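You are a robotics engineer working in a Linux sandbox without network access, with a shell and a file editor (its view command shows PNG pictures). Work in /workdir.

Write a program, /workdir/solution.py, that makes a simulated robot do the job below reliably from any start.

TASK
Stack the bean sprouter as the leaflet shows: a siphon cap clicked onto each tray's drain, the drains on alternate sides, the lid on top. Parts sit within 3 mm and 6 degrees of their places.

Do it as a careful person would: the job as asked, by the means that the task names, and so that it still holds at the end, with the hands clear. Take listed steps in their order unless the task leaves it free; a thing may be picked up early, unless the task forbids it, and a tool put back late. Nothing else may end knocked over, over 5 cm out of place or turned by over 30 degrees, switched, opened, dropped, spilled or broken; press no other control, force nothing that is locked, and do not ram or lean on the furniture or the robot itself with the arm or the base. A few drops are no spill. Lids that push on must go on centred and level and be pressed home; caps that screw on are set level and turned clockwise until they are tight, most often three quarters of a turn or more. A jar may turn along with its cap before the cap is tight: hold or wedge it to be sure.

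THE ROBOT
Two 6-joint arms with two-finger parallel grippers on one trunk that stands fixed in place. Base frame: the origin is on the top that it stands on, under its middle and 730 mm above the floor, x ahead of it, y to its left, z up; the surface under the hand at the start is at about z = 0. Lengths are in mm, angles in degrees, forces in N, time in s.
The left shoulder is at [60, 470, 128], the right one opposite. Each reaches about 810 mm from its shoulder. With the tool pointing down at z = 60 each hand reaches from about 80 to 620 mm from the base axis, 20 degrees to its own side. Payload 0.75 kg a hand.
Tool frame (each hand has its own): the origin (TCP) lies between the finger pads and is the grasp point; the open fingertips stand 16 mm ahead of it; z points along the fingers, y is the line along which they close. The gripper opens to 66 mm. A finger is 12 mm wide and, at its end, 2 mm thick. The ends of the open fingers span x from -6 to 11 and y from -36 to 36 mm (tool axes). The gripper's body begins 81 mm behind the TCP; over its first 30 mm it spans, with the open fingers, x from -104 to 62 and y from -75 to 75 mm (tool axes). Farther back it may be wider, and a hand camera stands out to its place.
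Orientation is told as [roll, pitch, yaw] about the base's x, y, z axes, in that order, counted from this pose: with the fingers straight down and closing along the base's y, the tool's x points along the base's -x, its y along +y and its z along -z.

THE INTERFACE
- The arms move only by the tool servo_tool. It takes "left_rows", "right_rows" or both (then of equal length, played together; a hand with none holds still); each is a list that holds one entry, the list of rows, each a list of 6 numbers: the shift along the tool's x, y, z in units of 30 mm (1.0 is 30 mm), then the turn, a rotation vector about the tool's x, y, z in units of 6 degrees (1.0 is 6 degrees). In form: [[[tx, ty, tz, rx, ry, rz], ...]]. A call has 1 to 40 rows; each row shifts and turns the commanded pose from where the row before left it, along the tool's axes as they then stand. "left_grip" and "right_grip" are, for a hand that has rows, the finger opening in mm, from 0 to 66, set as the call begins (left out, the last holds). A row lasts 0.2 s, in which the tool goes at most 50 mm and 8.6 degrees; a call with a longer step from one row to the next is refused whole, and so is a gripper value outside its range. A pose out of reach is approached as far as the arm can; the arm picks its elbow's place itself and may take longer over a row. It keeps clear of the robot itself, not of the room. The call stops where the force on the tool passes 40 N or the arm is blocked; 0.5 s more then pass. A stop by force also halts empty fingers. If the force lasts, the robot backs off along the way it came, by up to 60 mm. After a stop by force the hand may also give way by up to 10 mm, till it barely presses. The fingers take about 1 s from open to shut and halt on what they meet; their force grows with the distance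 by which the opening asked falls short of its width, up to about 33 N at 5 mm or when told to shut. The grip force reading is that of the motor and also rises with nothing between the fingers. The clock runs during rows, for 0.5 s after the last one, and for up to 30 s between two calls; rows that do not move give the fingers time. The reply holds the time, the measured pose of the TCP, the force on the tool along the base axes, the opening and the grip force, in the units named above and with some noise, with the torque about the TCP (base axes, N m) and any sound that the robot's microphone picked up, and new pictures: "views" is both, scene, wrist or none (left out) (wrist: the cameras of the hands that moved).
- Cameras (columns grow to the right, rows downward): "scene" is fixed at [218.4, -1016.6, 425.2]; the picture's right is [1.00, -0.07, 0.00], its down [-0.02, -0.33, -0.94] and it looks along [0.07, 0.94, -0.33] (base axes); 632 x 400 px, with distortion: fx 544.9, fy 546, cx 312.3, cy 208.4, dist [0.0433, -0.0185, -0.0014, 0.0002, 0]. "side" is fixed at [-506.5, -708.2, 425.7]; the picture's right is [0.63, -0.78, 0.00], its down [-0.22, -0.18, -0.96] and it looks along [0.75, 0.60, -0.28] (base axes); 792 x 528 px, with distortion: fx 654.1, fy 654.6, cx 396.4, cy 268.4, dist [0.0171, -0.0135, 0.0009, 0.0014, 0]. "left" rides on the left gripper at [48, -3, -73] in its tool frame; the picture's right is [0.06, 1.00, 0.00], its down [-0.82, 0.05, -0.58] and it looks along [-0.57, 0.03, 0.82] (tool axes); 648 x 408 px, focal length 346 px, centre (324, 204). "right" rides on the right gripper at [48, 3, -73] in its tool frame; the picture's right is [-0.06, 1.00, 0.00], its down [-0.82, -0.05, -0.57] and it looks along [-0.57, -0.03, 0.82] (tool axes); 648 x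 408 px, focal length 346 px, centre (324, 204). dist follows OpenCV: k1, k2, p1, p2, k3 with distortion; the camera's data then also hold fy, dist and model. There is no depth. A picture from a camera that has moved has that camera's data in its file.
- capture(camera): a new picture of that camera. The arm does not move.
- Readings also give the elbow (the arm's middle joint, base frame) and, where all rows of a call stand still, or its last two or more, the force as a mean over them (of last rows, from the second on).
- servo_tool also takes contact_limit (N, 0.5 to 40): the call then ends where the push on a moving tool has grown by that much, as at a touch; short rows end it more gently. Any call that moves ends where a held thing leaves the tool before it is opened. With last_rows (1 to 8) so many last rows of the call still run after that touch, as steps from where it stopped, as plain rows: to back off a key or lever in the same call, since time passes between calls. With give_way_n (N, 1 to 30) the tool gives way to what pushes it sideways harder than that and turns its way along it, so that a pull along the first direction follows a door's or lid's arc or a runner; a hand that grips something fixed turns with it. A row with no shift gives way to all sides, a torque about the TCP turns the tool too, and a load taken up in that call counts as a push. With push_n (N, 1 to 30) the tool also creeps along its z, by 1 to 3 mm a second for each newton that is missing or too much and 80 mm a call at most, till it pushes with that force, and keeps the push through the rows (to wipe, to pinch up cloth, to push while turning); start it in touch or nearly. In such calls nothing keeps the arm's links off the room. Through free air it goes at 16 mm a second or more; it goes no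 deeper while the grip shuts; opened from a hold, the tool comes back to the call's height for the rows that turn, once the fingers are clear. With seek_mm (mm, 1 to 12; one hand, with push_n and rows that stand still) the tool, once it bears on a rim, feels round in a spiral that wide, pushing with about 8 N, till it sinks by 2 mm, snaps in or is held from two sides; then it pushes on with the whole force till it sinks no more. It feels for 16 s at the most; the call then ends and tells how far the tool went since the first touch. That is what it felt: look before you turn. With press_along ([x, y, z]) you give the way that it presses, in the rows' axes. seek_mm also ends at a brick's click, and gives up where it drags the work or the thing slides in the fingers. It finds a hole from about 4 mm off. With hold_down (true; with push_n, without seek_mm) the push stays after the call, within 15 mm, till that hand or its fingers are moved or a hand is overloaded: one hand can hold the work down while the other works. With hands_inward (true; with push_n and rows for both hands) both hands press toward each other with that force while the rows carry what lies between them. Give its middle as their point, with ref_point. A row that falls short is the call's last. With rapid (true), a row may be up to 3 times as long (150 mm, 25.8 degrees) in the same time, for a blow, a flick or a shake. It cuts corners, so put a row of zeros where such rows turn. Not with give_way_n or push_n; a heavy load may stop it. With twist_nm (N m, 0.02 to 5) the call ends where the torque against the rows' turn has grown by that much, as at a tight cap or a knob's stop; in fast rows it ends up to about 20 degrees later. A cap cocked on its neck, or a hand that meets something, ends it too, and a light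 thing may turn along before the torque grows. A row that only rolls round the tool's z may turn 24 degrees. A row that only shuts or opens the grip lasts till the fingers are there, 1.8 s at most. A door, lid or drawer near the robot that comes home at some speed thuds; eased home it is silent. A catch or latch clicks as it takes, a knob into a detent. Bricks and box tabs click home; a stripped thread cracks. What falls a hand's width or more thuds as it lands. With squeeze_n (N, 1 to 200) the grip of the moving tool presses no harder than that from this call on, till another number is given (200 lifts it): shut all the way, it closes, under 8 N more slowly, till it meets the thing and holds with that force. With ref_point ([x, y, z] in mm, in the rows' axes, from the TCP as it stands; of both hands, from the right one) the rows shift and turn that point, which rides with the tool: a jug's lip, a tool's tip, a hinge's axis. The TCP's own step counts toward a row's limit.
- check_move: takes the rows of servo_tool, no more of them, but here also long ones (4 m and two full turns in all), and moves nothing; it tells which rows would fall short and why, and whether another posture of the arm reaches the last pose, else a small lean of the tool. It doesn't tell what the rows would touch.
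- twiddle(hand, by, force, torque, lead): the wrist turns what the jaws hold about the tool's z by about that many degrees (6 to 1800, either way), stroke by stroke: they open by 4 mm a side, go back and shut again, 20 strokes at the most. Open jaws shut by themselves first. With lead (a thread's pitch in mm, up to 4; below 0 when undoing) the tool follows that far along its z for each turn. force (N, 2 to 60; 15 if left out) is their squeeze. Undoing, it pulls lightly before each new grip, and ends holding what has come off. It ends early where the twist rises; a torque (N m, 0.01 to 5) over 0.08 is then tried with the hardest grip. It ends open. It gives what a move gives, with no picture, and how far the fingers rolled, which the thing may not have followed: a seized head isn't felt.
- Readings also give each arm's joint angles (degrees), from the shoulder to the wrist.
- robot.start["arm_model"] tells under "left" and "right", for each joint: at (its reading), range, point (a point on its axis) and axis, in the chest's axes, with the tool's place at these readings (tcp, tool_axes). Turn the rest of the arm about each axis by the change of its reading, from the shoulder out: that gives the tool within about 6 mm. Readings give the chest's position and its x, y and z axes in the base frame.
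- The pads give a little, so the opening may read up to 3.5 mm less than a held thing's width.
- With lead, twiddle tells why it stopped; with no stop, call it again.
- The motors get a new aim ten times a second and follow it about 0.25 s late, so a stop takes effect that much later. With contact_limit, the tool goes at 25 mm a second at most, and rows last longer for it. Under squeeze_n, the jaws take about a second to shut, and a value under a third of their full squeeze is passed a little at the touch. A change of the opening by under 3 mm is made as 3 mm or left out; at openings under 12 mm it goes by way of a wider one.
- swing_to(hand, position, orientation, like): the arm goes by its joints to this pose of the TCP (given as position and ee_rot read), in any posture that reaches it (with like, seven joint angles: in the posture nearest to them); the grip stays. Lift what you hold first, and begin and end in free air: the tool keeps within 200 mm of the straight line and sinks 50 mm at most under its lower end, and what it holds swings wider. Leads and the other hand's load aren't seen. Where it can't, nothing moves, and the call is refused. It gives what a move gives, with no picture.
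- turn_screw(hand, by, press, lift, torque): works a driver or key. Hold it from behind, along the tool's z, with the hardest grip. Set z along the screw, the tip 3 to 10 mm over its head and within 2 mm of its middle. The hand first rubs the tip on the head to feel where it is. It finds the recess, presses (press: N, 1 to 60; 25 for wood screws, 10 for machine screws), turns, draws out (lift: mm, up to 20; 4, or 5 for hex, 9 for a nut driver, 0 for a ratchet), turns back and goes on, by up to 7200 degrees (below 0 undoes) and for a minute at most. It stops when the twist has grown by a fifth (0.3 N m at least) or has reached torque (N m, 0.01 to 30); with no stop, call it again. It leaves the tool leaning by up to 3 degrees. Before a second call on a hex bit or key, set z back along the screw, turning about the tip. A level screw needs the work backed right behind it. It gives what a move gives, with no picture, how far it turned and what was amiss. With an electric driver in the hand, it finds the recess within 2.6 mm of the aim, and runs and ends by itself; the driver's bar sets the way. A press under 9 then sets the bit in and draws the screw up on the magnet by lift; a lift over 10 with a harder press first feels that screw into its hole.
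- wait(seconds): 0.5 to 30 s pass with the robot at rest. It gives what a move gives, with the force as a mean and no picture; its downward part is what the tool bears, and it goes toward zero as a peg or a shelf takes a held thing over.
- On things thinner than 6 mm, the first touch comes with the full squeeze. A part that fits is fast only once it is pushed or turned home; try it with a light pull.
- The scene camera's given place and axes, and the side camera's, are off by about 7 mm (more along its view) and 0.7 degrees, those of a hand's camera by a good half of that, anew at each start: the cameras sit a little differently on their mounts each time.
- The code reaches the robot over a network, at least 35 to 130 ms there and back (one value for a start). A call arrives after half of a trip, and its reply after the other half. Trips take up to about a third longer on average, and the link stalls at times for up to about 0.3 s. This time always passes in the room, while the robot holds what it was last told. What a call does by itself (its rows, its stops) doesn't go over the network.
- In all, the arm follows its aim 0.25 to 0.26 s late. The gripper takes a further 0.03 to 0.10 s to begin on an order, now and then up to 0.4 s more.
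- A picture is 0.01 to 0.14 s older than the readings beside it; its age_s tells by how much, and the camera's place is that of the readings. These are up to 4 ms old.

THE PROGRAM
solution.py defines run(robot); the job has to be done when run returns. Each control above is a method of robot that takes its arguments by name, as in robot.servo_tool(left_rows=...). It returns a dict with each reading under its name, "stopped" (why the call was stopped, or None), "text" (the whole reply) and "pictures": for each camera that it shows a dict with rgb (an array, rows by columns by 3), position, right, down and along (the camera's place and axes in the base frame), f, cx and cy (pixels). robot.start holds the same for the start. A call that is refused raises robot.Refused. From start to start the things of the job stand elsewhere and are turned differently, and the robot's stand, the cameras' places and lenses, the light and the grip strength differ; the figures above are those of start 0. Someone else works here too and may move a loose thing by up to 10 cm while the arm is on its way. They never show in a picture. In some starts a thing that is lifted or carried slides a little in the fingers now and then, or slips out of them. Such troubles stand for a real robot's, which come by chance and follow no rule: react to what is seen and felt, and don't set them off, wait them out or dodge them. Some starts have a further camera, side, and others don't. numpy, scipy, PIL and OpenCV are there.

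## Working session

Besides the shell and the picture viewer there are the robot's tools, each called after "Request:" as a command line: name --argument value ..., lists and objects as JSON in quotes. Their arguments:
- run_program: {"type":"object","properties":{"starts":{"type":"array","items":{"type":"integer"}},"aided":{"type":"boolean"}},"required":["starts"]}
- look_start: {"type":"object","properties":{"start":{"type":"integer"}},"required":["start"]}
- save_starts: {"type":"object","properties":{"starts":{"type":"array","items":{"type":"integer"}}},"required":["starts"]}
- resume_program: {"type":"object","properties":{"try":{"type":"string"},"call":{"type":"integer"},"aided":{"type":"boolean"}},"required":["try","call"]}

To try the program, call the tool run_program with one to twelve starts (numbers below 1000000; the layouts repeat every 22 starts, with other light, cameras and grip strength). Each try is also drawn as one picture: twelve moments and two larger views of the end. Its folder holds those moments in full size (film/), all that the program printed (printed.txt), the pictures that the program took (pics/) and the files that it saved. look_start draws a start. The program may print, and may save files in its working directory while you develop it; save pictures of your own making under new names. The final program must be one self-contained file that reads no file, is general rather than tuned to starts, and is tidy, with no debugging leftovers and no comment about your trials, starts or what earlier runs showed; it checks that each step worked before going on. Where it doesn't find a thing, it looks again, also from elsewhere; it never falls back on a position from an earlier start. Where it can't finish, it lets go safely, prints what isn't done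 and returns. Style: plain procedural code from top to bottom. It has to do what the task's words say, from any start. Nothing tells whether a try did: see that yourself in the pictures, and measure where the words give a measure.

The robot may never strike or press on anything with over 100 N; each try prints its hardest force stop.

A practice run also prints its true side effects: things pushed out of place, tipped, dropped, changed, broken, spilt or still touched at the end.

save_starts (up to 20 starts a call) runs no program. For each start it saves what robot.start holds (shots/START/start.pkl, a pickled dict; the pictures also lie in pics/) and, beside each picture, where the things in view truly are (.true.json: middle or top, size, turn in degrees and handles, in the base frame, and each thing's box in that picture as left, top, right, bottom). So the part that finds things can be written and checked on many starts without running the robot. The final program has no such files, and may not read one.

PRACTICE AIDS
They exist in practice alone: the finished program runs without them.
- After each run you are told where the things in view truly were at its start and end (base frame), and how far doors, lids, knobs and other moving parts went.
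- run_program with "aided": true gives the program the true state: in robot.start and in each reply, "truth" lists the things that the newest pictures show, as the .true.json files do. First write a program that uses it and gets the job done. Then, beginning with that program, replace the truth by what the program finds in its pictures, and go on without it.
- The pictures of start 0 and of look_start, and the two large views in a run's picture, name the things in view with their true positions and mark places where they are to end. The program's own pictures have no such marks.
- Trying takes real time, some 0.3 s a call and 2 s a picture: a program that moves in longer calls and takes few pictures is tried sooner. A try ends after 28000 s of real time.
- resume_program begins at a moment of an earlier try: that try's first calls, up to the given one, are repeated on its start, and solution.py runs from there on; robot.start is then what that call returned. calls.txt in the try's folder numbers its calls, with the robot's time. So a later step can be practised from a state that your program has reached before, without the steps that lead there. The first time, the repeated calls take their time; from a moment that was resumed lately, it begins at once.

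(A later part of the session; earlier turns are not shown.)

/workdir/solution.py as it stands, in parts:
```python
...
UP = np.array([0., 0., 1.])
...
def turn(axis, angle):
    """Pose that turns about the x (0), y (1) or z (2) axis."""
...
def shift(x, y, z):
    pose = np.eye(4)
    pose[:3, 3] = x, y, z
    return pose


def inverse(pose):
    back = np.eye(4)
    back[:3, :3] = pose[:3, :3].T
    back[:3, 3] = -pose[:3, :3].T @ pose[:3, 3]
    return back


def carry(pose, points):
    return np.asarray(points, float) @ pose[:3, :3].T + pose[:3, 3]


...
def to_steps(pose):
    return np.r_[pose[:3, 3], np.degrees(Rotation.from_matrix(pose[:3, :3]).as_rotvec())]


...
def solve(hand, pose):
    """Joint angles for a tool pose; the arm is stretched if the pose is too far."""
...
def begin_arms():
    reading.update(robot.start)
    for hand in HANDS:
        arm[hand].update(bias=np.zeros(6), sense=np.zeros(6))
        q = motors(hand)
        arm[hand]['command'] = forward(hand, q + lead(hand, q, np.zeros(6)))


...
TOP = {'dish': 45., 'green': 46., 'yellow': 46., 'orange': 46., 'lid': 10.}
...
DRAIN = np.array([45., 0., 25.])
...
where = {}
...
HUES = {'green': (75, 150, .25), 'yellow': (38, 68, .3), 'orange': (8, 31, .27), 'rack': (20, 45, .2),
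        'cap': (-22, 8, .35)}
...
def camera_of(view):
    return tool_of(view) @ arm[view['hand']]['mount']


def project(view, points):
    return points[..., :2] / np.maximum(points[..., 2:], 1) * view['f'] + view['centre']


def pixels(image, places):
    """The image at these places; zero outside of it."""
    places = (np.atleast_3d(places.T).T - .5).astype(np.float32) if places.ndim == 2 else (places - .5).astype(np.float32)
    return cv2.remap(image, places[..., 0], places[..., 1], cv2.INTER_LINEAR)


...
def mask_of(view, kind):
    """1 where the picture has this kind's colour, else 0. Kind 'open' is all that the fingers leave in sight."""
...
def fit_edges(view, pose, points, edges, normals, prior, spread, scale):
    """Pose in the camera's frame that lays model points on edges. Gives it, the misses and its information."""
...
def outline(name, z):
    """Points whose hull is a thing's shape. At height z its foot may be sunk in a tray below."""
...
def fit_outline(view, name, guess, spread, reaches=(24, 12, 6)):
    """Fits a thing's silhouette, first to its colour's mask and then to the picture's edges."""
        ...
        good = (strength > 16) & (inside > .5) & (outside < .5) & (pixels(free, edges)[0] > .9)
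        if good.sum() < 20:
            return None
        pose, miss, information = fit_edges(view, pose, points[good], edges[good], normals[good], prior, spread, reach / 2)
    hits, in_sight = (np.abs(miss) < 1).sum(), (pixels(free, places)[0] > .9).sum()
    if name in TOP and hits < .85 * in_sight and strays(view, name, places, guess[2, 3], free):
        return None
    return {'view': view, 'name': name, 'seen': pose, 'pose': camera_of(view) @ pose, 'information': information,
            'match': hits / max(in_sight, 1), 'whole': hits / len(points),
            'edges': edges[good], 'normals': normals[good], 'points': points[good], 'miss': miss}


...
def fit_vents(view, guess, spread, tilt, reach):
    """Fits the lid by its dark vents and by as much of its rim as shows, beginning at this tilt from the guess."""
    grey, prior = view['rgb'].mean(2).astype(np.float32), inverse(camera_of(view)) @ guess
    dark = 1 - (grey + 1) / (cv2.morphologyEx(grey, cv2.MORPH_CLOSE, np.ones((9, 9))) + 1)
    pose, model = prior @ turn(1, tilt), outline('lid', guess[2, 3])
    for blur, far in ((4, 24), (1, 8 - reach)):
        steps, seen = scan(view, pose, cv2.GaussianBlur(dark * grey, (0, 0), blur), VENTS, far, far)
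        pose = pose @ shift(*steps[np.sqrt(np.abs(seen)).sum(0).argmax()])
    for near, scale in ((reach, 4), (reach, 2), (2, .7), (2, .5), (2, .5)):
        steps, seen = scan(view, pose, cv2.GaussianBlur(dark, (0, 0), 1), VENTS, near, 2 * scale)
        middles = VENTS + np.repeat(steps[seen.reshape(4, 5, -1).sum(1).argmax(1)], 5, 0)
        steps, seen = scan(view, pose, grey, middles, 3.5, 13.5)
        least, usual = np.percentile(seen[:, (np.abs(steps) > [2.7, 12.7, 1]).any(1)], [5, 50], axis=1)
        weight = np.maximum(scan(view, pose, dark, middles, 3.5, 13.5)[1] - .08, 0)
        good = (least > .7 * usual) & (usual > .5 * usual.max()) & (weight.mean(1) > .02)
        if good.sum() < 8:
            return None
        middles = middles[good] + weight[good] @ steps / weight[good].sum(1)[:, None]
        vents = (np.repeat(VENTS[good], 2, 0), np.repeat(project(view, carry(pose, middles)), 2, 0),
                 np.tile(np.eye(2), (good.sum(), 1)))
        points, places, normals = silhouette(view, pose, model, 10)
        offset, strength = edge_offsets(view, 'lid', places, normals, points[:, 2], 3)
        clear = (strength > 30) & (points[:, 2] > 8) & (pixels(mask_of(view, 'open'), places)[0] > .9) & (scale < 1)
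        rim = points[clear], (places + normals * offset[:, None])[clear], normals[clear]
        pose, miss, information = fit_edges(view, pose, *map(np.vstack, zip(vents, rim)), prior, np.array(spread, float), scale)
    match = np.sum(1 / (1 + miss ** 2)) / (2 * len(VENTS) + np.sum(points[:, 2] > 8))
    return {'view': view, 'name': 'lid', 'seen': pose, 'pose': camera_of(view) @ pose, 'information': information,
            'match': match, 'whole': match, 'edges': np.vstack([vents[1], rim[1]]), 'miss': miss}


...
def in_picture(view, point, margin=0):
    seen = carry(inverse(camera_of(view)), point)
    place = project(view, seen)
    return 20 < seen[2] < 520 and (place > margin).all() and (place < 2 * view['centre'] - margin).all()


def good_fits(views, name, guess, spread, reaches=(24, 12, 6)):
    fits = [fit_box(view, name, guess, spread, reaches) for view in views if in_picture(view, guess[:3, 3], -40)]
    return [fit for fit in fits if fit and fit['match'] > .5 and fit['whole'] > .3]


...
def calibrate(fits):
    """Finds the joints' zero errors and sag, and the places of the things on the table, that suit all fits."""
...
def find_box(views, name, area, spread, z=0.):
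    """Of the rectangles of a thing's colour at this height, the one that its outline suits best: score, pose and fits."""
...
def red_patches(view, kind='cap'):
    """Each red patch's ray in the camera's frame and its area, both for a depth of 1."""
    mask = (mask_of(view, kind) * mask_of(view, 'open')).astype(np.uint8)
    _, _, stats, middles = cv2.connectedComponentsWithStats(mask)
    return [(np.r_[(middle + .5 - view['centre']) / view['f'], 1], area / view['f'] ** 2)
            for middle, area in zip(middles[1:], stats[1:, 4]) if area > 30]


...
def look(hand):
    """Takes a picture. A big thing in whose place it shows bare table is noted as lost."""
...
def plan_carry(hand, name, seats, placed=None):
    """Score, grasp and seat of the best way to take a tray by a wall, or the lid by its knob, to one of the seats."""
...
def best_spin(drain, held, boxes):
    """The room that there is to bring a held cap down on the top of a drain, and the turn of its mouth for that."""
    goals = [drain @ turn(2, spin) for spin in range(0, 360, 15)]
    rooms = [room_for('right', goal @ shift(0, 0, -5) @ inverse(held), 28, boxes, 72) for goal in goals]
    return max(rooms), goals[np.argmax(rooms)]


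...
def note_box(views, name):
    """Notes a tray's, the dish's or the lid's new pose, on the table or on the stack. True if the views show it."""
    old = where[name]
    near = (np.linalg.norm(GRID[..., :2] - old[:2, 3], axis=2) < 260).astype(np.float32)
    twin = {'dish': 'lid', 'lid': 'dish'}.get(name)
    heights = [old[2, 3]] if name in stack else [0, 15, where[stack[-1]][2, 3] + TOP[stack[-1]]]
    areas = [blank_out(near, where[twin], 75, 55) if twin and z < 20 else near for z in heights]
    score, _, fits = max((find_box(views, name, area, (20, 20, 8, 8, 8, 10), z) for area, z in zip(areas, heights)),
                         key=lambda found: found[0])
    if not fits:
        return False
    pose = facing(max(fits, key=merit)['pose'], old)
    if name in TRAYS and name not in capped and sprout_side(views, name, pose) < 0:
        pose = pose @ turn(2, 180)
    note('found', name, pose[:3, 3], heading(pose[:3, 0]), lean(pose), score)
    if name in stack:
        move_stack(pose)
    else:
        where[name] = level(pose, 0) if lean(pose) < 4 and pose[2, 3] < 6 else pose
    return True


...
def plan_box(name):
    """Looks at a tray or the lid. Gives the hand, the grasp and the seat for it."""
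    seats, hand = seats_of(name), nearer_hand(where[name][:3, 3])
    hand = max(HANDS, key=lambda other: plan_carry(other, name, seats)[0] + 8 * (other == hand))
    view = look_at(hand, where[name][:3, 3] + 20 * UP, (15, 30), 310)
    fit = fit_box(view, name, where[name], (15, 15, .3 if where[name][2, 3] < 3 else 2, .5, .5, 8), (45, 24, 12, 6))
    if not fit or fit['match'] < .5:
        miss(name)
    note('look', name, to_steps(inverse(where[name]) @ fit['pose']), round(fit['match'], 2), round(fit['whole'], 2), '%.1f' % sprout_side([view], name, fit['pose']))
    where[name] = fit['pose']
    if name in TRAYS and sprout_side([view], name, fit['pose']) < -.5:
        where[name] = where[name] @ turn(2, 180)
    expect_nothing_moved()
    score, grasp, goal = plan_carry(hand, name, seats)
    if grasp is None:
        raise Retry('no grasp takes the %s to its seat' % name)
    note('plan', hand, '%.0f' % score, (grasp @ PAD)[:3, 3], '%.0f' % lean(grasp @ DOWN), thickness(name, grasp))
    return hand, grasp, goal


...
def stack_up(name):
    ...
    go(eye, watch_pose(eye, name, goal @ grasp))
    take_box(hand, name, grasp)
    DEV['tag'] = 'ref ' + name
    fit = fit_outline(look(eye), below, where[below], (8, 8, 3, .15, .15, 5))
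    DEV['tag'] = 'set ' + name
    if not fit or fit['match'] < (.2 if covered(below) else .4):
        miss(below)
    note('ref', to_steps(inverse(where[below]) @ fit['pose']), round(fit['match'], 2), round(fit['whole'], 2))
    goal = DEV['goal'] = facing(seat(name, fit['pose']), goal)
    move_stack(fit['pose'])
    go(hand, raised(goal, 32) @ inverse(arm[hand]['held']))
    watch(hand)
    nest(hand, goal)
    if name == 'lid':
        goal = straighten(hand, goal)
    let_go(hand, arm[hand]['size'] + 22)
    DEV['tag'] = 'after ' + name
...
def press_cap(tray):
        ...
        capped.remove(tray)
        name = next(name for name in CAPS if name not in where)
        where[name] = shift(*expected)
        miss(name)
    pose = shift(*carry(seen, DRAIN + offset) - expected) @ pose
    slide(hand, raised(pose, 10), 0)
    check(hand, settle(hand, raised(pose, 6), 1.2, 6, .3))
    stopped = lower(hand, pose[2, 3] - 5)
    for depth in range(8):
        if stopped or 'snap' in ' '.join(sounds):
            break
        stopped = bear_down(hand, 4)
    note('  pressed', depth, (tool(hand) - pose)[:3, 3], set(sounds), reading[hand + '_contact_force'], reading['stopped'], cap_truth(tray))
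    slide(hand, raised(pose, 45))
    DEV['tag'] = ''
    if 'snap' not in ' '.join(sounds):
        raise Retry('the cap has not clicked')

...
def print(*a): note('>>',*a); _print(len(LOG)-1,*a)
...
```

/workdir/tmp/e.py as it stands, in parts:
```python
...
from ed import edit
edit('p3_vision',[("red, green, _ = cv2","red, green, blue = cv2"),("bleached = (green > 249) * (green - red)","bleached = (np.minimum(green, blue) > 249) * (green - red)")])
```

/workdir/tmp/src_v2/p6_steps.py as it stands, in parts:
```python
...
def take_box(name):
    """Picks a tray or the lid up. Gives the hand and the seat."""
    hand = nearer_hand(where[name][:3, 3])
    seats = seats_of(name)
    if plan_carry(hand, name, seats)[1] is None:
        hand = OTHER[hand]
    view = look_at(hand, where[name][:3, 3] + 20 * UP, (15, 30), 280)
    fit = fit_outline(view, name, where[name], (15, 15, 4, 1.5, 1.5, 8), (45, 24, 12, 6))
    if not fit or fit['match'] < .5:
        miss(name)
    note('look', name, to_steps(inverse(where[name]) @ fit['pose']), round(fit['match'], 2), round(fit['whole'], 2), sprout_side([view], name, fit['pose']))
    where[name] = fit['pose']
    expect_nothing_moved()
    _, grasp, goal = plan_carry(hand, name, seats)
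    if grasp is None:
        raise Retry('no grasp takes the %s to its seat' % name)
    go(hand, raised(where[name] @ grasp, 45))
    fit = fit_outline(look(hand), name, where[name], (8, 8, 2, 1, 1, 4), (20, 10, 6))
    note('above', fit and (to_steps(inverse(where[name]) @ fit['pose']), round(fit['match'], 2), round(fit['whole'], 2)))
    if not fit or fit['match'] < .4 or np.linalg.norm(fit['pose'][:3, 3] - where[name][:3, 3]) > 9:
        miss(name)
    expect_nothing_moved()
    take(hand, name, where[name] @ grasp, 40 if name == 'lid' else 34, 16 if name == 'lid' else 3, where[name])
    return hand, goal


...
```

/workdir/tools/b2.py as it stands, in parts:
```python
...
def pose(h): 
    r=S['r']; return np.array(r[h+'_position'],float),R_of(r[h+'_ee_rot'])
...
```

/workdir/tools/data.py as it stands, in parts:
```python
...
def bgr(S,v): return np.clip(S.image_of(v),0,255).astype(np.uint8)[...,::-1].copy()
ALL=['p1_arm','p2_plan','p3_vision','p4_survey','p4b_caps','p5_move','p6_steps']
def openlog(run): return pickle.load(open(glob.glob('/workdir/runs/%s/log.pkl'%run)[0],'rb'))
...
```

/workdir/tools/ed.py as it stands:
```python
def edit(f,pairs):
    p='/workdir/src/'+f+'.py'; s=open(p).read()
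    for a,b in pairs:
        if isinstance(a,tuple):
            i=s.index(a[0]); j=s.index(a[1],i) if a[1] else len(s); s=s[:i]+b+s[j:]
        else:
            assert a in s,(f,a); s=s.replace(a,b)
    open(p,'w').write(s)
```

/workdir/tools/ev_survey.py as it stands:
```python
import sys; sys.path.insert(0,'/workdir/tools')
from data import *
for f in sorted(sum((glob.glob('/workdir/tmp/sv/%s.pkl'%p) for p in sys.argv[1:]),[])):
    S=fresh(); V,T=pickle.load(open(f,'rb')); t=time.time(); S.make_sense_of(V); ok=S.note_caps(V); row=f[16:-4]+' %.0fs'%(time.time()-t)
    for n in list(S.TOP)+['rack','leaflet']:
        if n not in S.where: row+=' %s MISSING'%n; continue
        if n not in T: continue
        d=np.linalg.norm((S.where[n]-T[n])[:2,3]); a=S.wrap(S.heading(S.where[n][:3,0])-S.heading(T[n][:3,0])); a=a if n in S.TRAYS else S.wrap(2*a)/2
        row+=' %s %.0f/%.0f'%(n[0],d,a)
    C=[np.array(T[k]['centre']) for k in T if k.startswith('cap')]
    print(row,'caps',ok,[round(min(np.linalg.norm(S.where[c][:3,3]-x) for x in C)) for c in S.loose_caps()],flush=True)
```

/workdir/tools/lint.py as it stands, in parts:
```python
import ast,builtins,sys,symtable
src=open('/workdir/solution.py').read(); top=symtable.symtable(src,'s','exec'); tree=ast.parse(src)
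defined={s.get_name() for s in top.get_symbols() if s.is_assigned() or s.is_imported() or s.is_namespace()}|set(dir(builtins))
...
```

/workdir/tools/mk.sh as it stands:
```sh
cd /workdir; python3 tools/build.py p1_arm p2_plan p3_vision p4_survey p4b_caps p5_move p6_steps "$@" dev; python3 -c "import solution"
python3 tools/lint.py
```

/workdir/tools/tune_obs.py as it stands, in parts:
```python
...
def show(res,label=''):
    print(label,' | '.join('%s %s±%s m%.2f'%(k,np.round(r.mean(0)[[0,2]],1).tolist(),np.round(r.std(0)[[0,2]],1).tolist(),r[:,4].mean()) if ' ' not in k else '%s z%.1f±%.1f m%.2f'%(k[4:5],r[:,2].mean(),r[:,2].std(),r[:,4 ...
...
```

View /workdir/tmp/a.png

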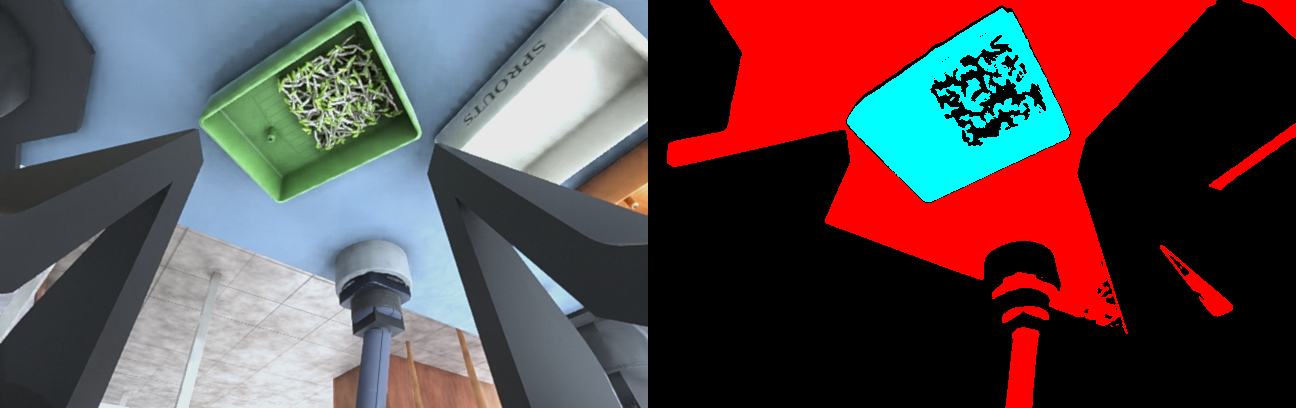

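```bash
cd /workdir; export OMP_NUM_THREADS=1; cat tools/build.py tools/lint.py; python3 - <<'E'
import sys; sys.path.insert(0,'tools')
from ed import edit
edit('p4_survey',[("""            fit['misfit'] = miss @ weight @ miss
            weight /= 1 + fit['misfit'] / tolerance
""","""            weight /= 1 + miss @ weight @ miss / tolerance
""")])
edit('p4b_caps',[("def red_patches(view, kind='cap'):","def red_patches(view):"),("mask_of(view, kind) * mask_of(view, 'open')","mask_of(view, 'cap') * mask_of(view, 'open')"),
("def cap_fits(views, guess, reach=14, kind='cap'):","def cap_fits(views, guess):"),("red_patches(view, kind)","red_patches(view)"),("np.linalg.norm(way) < reach","np.linalg.norm(way) < 14"),("fit_outline(view, kind, shift","fit_outline(view, 'cap', shift")])
edit('p6_steps',[("np.linalg.LinAlgError, cv2.error","ValueError, cv2.error")])
E
cat > tools/final.py <<'E'
"""Writes the tidy solution: the sources without their development notes."""
import re,sys
P=['p1_arm','p2_plan','p3_vision','p4_survey','p4b_caps','p5_move','p6_steps']
s=''.join(open('/workdir/src/%s.py'%p).read() for p in P)
s=''.join(l for l in s.splitlines(True) if not re.match(r"\s*(note\(|DEV\['tag'\] = )",l))
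for a,b in [("goal = DEV['goal'] = ","goal = "),
 ("'whole': hits / len(points),\n            'edges': edges[good], 'normals': normals[good], 'points': points[good], 'miss': miss}","'whole': hits / len(points)}"),
 ("'whole': match, 'edges': np.vstack([vents[1], rim[1]]), 'miss': miss}","'whole': match}"),
 ("    for depth in range(8):\n","    for _ in range(8):\n"),
 ("    score, _, fits = max((find_box(views, name, area, (20, 20, 8, 8, 8, 10), z) for area, z in zip(areas, heights)),\n                         key","    _, _, fits = max((find_box(views, name, area, (20, 20, 8, 8, 8, 10), z) for area, z in zip(areas, heights)),\n                     key"),
 ("    score, grasp, goal = plan_carry(hand, name, seats)","    _, grasp, goal = plan_carry(hand, name, seats)")]:
    assert s.count(a)==1,a
    s=s.replace(a,b)
s=s.rstrip()+'\n'
assert not re.search(r'\bDEV\b|\bnote\(|truth|shear',s)
open(sys.argv[1] if len(sys.argv)>1 else '/workdir/solution.py','w').write(s)
print(len(s.splitlines()),'lines; longest',max(map(len,s.splitlines())))
E
python3 tools/final.py tmp/final.py; awk 'length>120{print FNR": "length}' tmp/final.py | paste -sd' '
```

```text
import sys
def build(parts,out='/workdir/solution.py'):
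    s=''.join(open('/workdir/src/'+p+'.py').read() for p in parts); open(out,'w').write(s); return s
def load(parts,name='sol'):
    import types; m=types.ModuleType(name); 
    for p in parts: exec(compile(open('/workdir/src/'+p+'.py').read(),'/workdir/src/'+p+'.py','exec'),m.__dict__)
    return m
if __name__=='__main__': build(sys.argv[1:])
import ast,builtins,sys,symtable
src=open('/workdir/solution.py').read(); top=symtable.symtable(src,'s','exec'); tree=ast.parse(src)
defined={s.get_name() for s in top.get_symbols() if s.is_assigned() or s.is_imported() or s.is_namespace()}|set(dir(builtins))
used={n.id for n in ast.walk(tree) if isinstance(n,ast.Name) and isinstance(n.ctx,ast.Load)}
def walk(t):
    for s in t.get_symbols():
        if s.is_global() and s.is_referenced() and s.get_name() not in defined: print('UNDEFINED',s.get_name(),'in',t.get_name())
    for c in t.get_children(): walk(c)
walk(top)
if len(sys.argv)>1:
    print('unused globals:',sorted(defined-used-set(dir(builtins))))
    for f in ast.walk(tree):
        if isinstance(f,ast.FunctionDef):
            ld={n.id for n in ast.walk(f) if isinstance(n,ast.Name) and isinstance(n.ctx,ast.Load)}
            st={n.id for n in ast.walk(f) if isinstance(n,ast.Name) and isinstance(n.ctx,ast.Store)}|{a.arg for a in f.args.args}
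            if st-ld-{'_'}: print('unused in',f.name,st-ld-{'_'})
2022 lines; longest 128
367: 121 510: 122 571: 122 611: 124 650: 123 735: 123 743: 123 777: 128 798: 124 931: 122 989: 124 1043: 123 1056: 122 1061: 125 1308: 121 1353: 125 1563: 122 2012: 122
```

```bash
cd /workdir; awk 'length>120{print FNR": "$0}' tmp/final.py; python3 - <<'E'
import ast
t=ast.parse(open('/workdir/tmp/final.py').read())
print([ (f.name,f.end_lineno-f.lineno) for f in t.body if isinstance(f,ast.FunctionDef) and not ast.get_docstring(f) and f.end_lineno-f.lineno>3])
E
```

```text
367:     """All that this hand has to keep clear of, but for the table. Things and the other tool may be thought elsewhere."""
510:     places = (np.atleast_3d(places.T).T - .5).astype(np.float32) if places.ndim == 2 else (places - .5).astype(np.float32)
571:                 pale_rim = (hue > low) & (hue < HUES[kind][1] + 6) & (saturation > .15) & (saturation < .5) & (value > .7)
611:     corners = np.array([(8.32, 0, 15.93), (-1.43, 0, 15.93), (-21.83, 5.68, -40), (15.68, 17.39, -20), (8.32, 2.14, 15.93)])
650:                       ring(75.2, 55.2, corner, foot + .6), ring(74.6, 54.6, corner - .6, foot), ring(71, 51, .5, sunk, 2)])
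735:         pose, miss, information = fit_edges(view, pose, points[good], edges[good], normals[good], prior, spread, reach / 2)
743: VENTS = np.array([(side * 44.8 + 6.3 * k, y, TOP['lid']) for side in (-1, 1) for y in (-24.1, 24.1) for k in range(-2, 3)])
777:         pose, miss, information = fit_edges(view, pose, *map(np.vstack, zip(vents, rim)), prior, np.array(spread, float), scale)
798:     return steps, pixels(image_of(view), project(view, carry(inverse(camera_of(view)) @ pose, DRAIN + height * UP + steps)))
931:     """Of the rectangles of a thing's colour at this height, the one that its outline suits best: score, pose and fits."""
989:         calibrate([fit for name in TOP if name in where for fit in good_fits(views, name, where[name], (8, 8, 6, 2, 2, 4))])
1043:         normal, pull = normal + np.linalg.inv(noise), pull + np.linalg.solve(noise, to_steps(inverse(guess) @ fit['pose']))
1056:     return float(np.clip(.4 - 5 * dark, -2, 1) * np.sign(facing_us) * max(abs(facing_us) - .3, 0) ** 2 * 800 / seen[2, 3])
1061:     views = sorted((v for v in views if in_picture(v, place)), key=lambda v: np.linalg.norm(camera_of(v)[:3, 3] - place))[:6]
1308:                     ways = [np.abs(solve('right', goal @ inverse(held)) - solve('right', grasp)).max() for goal in goals]
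1353:             score = min(best_spin(where[tray] @ shift(*DRAIN), inverse(grasp) @ cap, boxes)[0], 2 * room, 24) - abs(tilt) / 5
1563:         goals = (shift(*where[name][:3, 3]) @ turn(2, spin) @ shift(*-where[name][:3, 3]) @ where[name] for spin in spins)
2012:         steps += [('stack the %s tray' % tray, stack_up, tray), ('click a cap into the %s tray' % tray, fit_siphon, tray)]
[('inverse', 4), ('from_axes', 4), ('begin_arms', 5), ('rod', 4), ('load_points', 5), ('image_of', 4), ('ring', 4), ('note_rack', 4), ('check', 4), ('survey', 11), ('let_go', 4), ('take_box', 6), ('take_cap', 9), ('move_cap', 6), ('run', 16)]
```

```bash
cd /workdir; export OMP_NUM_THREADS=1; python3 - <<'E'
import sys; sys.path.insert(0,'tools')
from ed import edit
edit('p1_arm',[('''def begin_arms():
''','''def begin_arms():
    """Takes the readings at the start, and from them the poses that the arms are commanded to."""
'''),
('''"""Stacks the bean sprouter: three trays with their siphon caps on the dish, the lid on top.

Lengths are in mm and angles in degrees. Poses are 4 x 4 matrices in the base frame.
"""''','''"""Stacks the bean sprouter: three trays with their siphon caps on the dish, the lid on top.

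The hand cameras survey the table, which finds the parts and calibrates the soft arms. One hand then sets each tray, and
at last the lid, on the stack while the other hand's camera guides it. After each tray a cap is stood on its mouth,
slipped over the drain and pressed until it clicks. A step that goes wrong is begun anew with a fresh look.

Lengths are in mm and angles in degrees. Poses are 4 x 4 matrices in the base frame.
"""''')])
edit('p2_plan',[('"""All that this hand has to keep clear of, but for the table. Things and the other tool may be thought elsewhere."""','"""All but the table that this hand has to keep clear of. Things and the other tool may be thought elsewhere."""'),
('''def load_points(hand):
''','''def load_points(hand):
    """Points on what the hand holds, in the tool frame."""
'''),
('''def rod(start, end, radius):
''','''def rod(start, end, radius):
    """A round rod, as a box without width."""
''')])
edit('p3_vision',[("    places = (np.atleast_3d(places.T).T - .5).astype(np.float32) if places.ndim == 2 else (places - .5).astype(np.float32)\n","    places = ((places[None] if places.ndim == 2 else places) - .5).astype(np.float32)\n"),
("""                pale_rim = (hue > low) & (hue < HUES[kind][1] + 6) & (saturation > .15) & (saturation < .5) & (value > .7)
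""","""                pale_rim = (hue > low) & (hue < HUES[kind][1] + 6) & (np.abs(saturation - .325) < .175) & (value > .7)
"""),
("""    corners = np.array([(8.32, 0, 15.93), (-1.43, 0, 15.93), (-21.83, 5.68, -40), (15.68, 17.39, -20), (8.32, 2.14, 15.93)])
""","""    corners = np.array([(8.32, 0, 15.93), (-1.43, 0, 15.93), (-21.83, 5.68, -40),
                        (15.68, 17.39, -20), (8.32, 2.14, 15.93)])
"""),
("""                      ring(75.2, 55.2, corner, foot + .6), ring(74.6, 54.6, corner - .6, foot), ring(71, 51, .5, sunk, 2)])
""","""                      ring(75.2, 55.2, corner, foot + .6), ring(74.6, 54.6, corner - .6, foot),
                      ring(71, 51, .5, sunk, 2)])
"""),
("""        pose, miss, information = fit_edges(view, pose, points[good], edges[good], normals[good], prior, spread, reach / 2)
""","""        pose, miss, information = fit_edges(view, pose, points[good], edges[good], normals[good], prior, spread,
                                            reach / 2)
"""),
("""VENTS = np.array([(side * 44.8 + 6.3 * k, y, TOP['lid']) for side in (-1, 1) for y in (-24.1, 24.1) for k in range(-2, 3)])
""","""VENTS = np.array([(x + 6.3 * k, y, TOP['lid']) for x in (-44.8, 44.8) for y in (-24.1, 24.1) for k in range(-2, 3)])
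"""),
("""*map(np.vstack, zip(vents, rim)), prior, np.array(spread, float), scale)""","""*map(np.vstack, zip(vents, rim)), prior, spread, scale)"""),
("""    pose, model = prior @ turn(1, tilt), outline('lid', guess[2, 3])
""","""    pose, model, spread = prior @ turn(1, tilt), outline('lid', guess[2, 3]), np.array(spread, float)
"""),
("""    return steps, pixels(image_of(view), project(view, carry(inverse(camera_of(view)) @ pose, DRAIN + height * UP + steps)))
""","""    seen = carry(inverse(camera_of(view)) @ pose, DRAIN + height * UP + steps)
    return steps, pixels(image_of(view), project(view, seen))
"""),
('''def image_of(view):
''','''def image_of(view):
    """The picture without the camera's colour cast."""
'''),
('''def ring(half_x, half_y, radius, z, count=4):
''','''def ring(half_x, half_y, radius, z, count=4):
    """Points round a level rectangle with rounded corners."""
''')])
edit('p4_survey',[('"""Of the rectangles of a thing\'s colour at this height, the one that its outline suits best: score, pose and fits."""','"""Score, pose and fits of that rectangle of a thing\'s colour, at this height, which its outline suits best."""'),
("""        calibrate([fit for name in TOP if name in where for fit in good_fits(views, name, where[name], (8, 8, 6, 2, 2, 4))])
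""","""        calibrate([fit for name in TOP if name in where
                   for fit in good_fits(views, name, where[name], (8, 8, 6, 2, 2, 4))])
""")])
edit('p4b_caps',[("""        normal, pull = normal + np.linalg.inv(noise), pull + np.linalg.solve(noise, to_steps(inverse(guess) @ fit['pose']))
""","""        normal = normal + np.linalg.inv(noise)
        pull = pull + np.linalg.solve(noise, to_steps(inverse(guess) @ fit['pose']))
"""),
("""    return float(np.clip(.4 - 5 * dark, -2, 1) * np.sign(facing_us) * max(abs(facing_us) - .3, 0) ** 2 * 800 / seen[2, 3])
""","""    weight = max(abs(facing_us) - .3, 0) ** 2 * 800 / seen[2, 3]
    return float(np.clip(.4 - 5 * dark, -2, 1) * np.sign(facing_us) * weight)
"""),
("""    views = sorted((v for v in views if in_picture(v, place)), key=lambda v: np.linalg.norm(camera_of(v)[:3, 3] - place))[:6]
""","""    views = [view for view in views if in_picture(view, place)]
    views = sorted(views, key=lambda view: np.linalg.norm(camera_of(view)[:3, 3] - place))[:6]
""")])
edit('p5_move',[("""                    ways = [np.abs(solve('right', goal @ inverse(held)) - solve('right', grasp)).max() for goal in goals]
""","""                    start = solve('right', grasp)
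                    ways = [np.abs(solve('right', goal @ inverse(held)) - start).max() for goal in goals]
"""),
("""            score = min(best_spin(where[tray] @ shift(*DRAIN), inverse(grasp) @ cap, boxes)[0], 2 * room, 24) - abs(tilt) / 5
""","""            room_at_drain, _ = best_spin(where[tray] @ shift(*DRAIN), inverse(grasp) @ cap, boxes)
            score = min(room_at_drain, 2 * room, 24) - abs(tilt) / 5
"""),
('''def check(hand, stopped):
''','''def check(hand, stopped):
    """Gives the present step up if the arm was stopped, and bars a posture in which it met something."""
''')])
edit('p6_steps',[("""        spins = range(0, 360, 30) if name.startswith('cap') else [0]
        goals = (shift(*where[name][:3, 3]) @ turn(2, spin) @ shift(*-where[name][:3, 3]) @ where[name] for spin in spins)
""","""        place, spins = where[name][:3, 3], range(0, 360, 30) if name.startswith('cap') else [0]
        goals = (shift(*place) @ turn(2, spin) @ shift(*-place) @ where[name] for spin in spins)
"""),
("""        steps += [('stack the %s tray' % tray, stack_up, tray), ('click a cap into the %s tray' % tray, fit_siphon, tray)]
""","""        steps.append(('stack the %s tray' % tray, stack_up, tray))
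        steps.append(('click a cap into the %s tray' % tray, fit_siphon, tray))
"""),
('''def survey(_):
''','''def survey(_):
    """Looks over the whole table, and once more from other sides if a part does not show."""
'''),
('''def take_box(hand, name, grasp):
''','''def take_box(hand, name, grasp):
    """Takes a tray or the lid, after a last look from just above it."""
'''),
('''def take_cap(hand, name, width, grasp, cap):
''','''def take_cap(hand, name, width, grasp, cap):
    """Takes a cap, after a last look from just above it."""
'''),
('''def move_cap(hand, name, width, grasp, cap, goal):
''','''def move_cap(hand, name, width, grasp, cap, goal):
    """Takes a cap and sets it down on the table in another pose."""
''')])
E
sh tools/mk.sh; python3 tools/final.py tmp/final.py; awk 'length>120{print FNR": "length}' tmp/final.py; cp tmp/final.py solution.py; python3 tools/lint.py x; python3 - <<'E'
import numpy as np
p=np.random.rand(7,2); print(np.atleast_3d(p.T).T.shape, p[None].shape, np.allclose(np.atleast_3d(p.T).T,p[None]))
E
python3 tools/ev_survey.py '042*' 2>&1 | tail -14 | cut -c1-200
```

```text
2047 lines; longest 120
unused globals: ['_']
unused in run {'robot'}
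(1, 7, 2) (1, 7, 2) True
```

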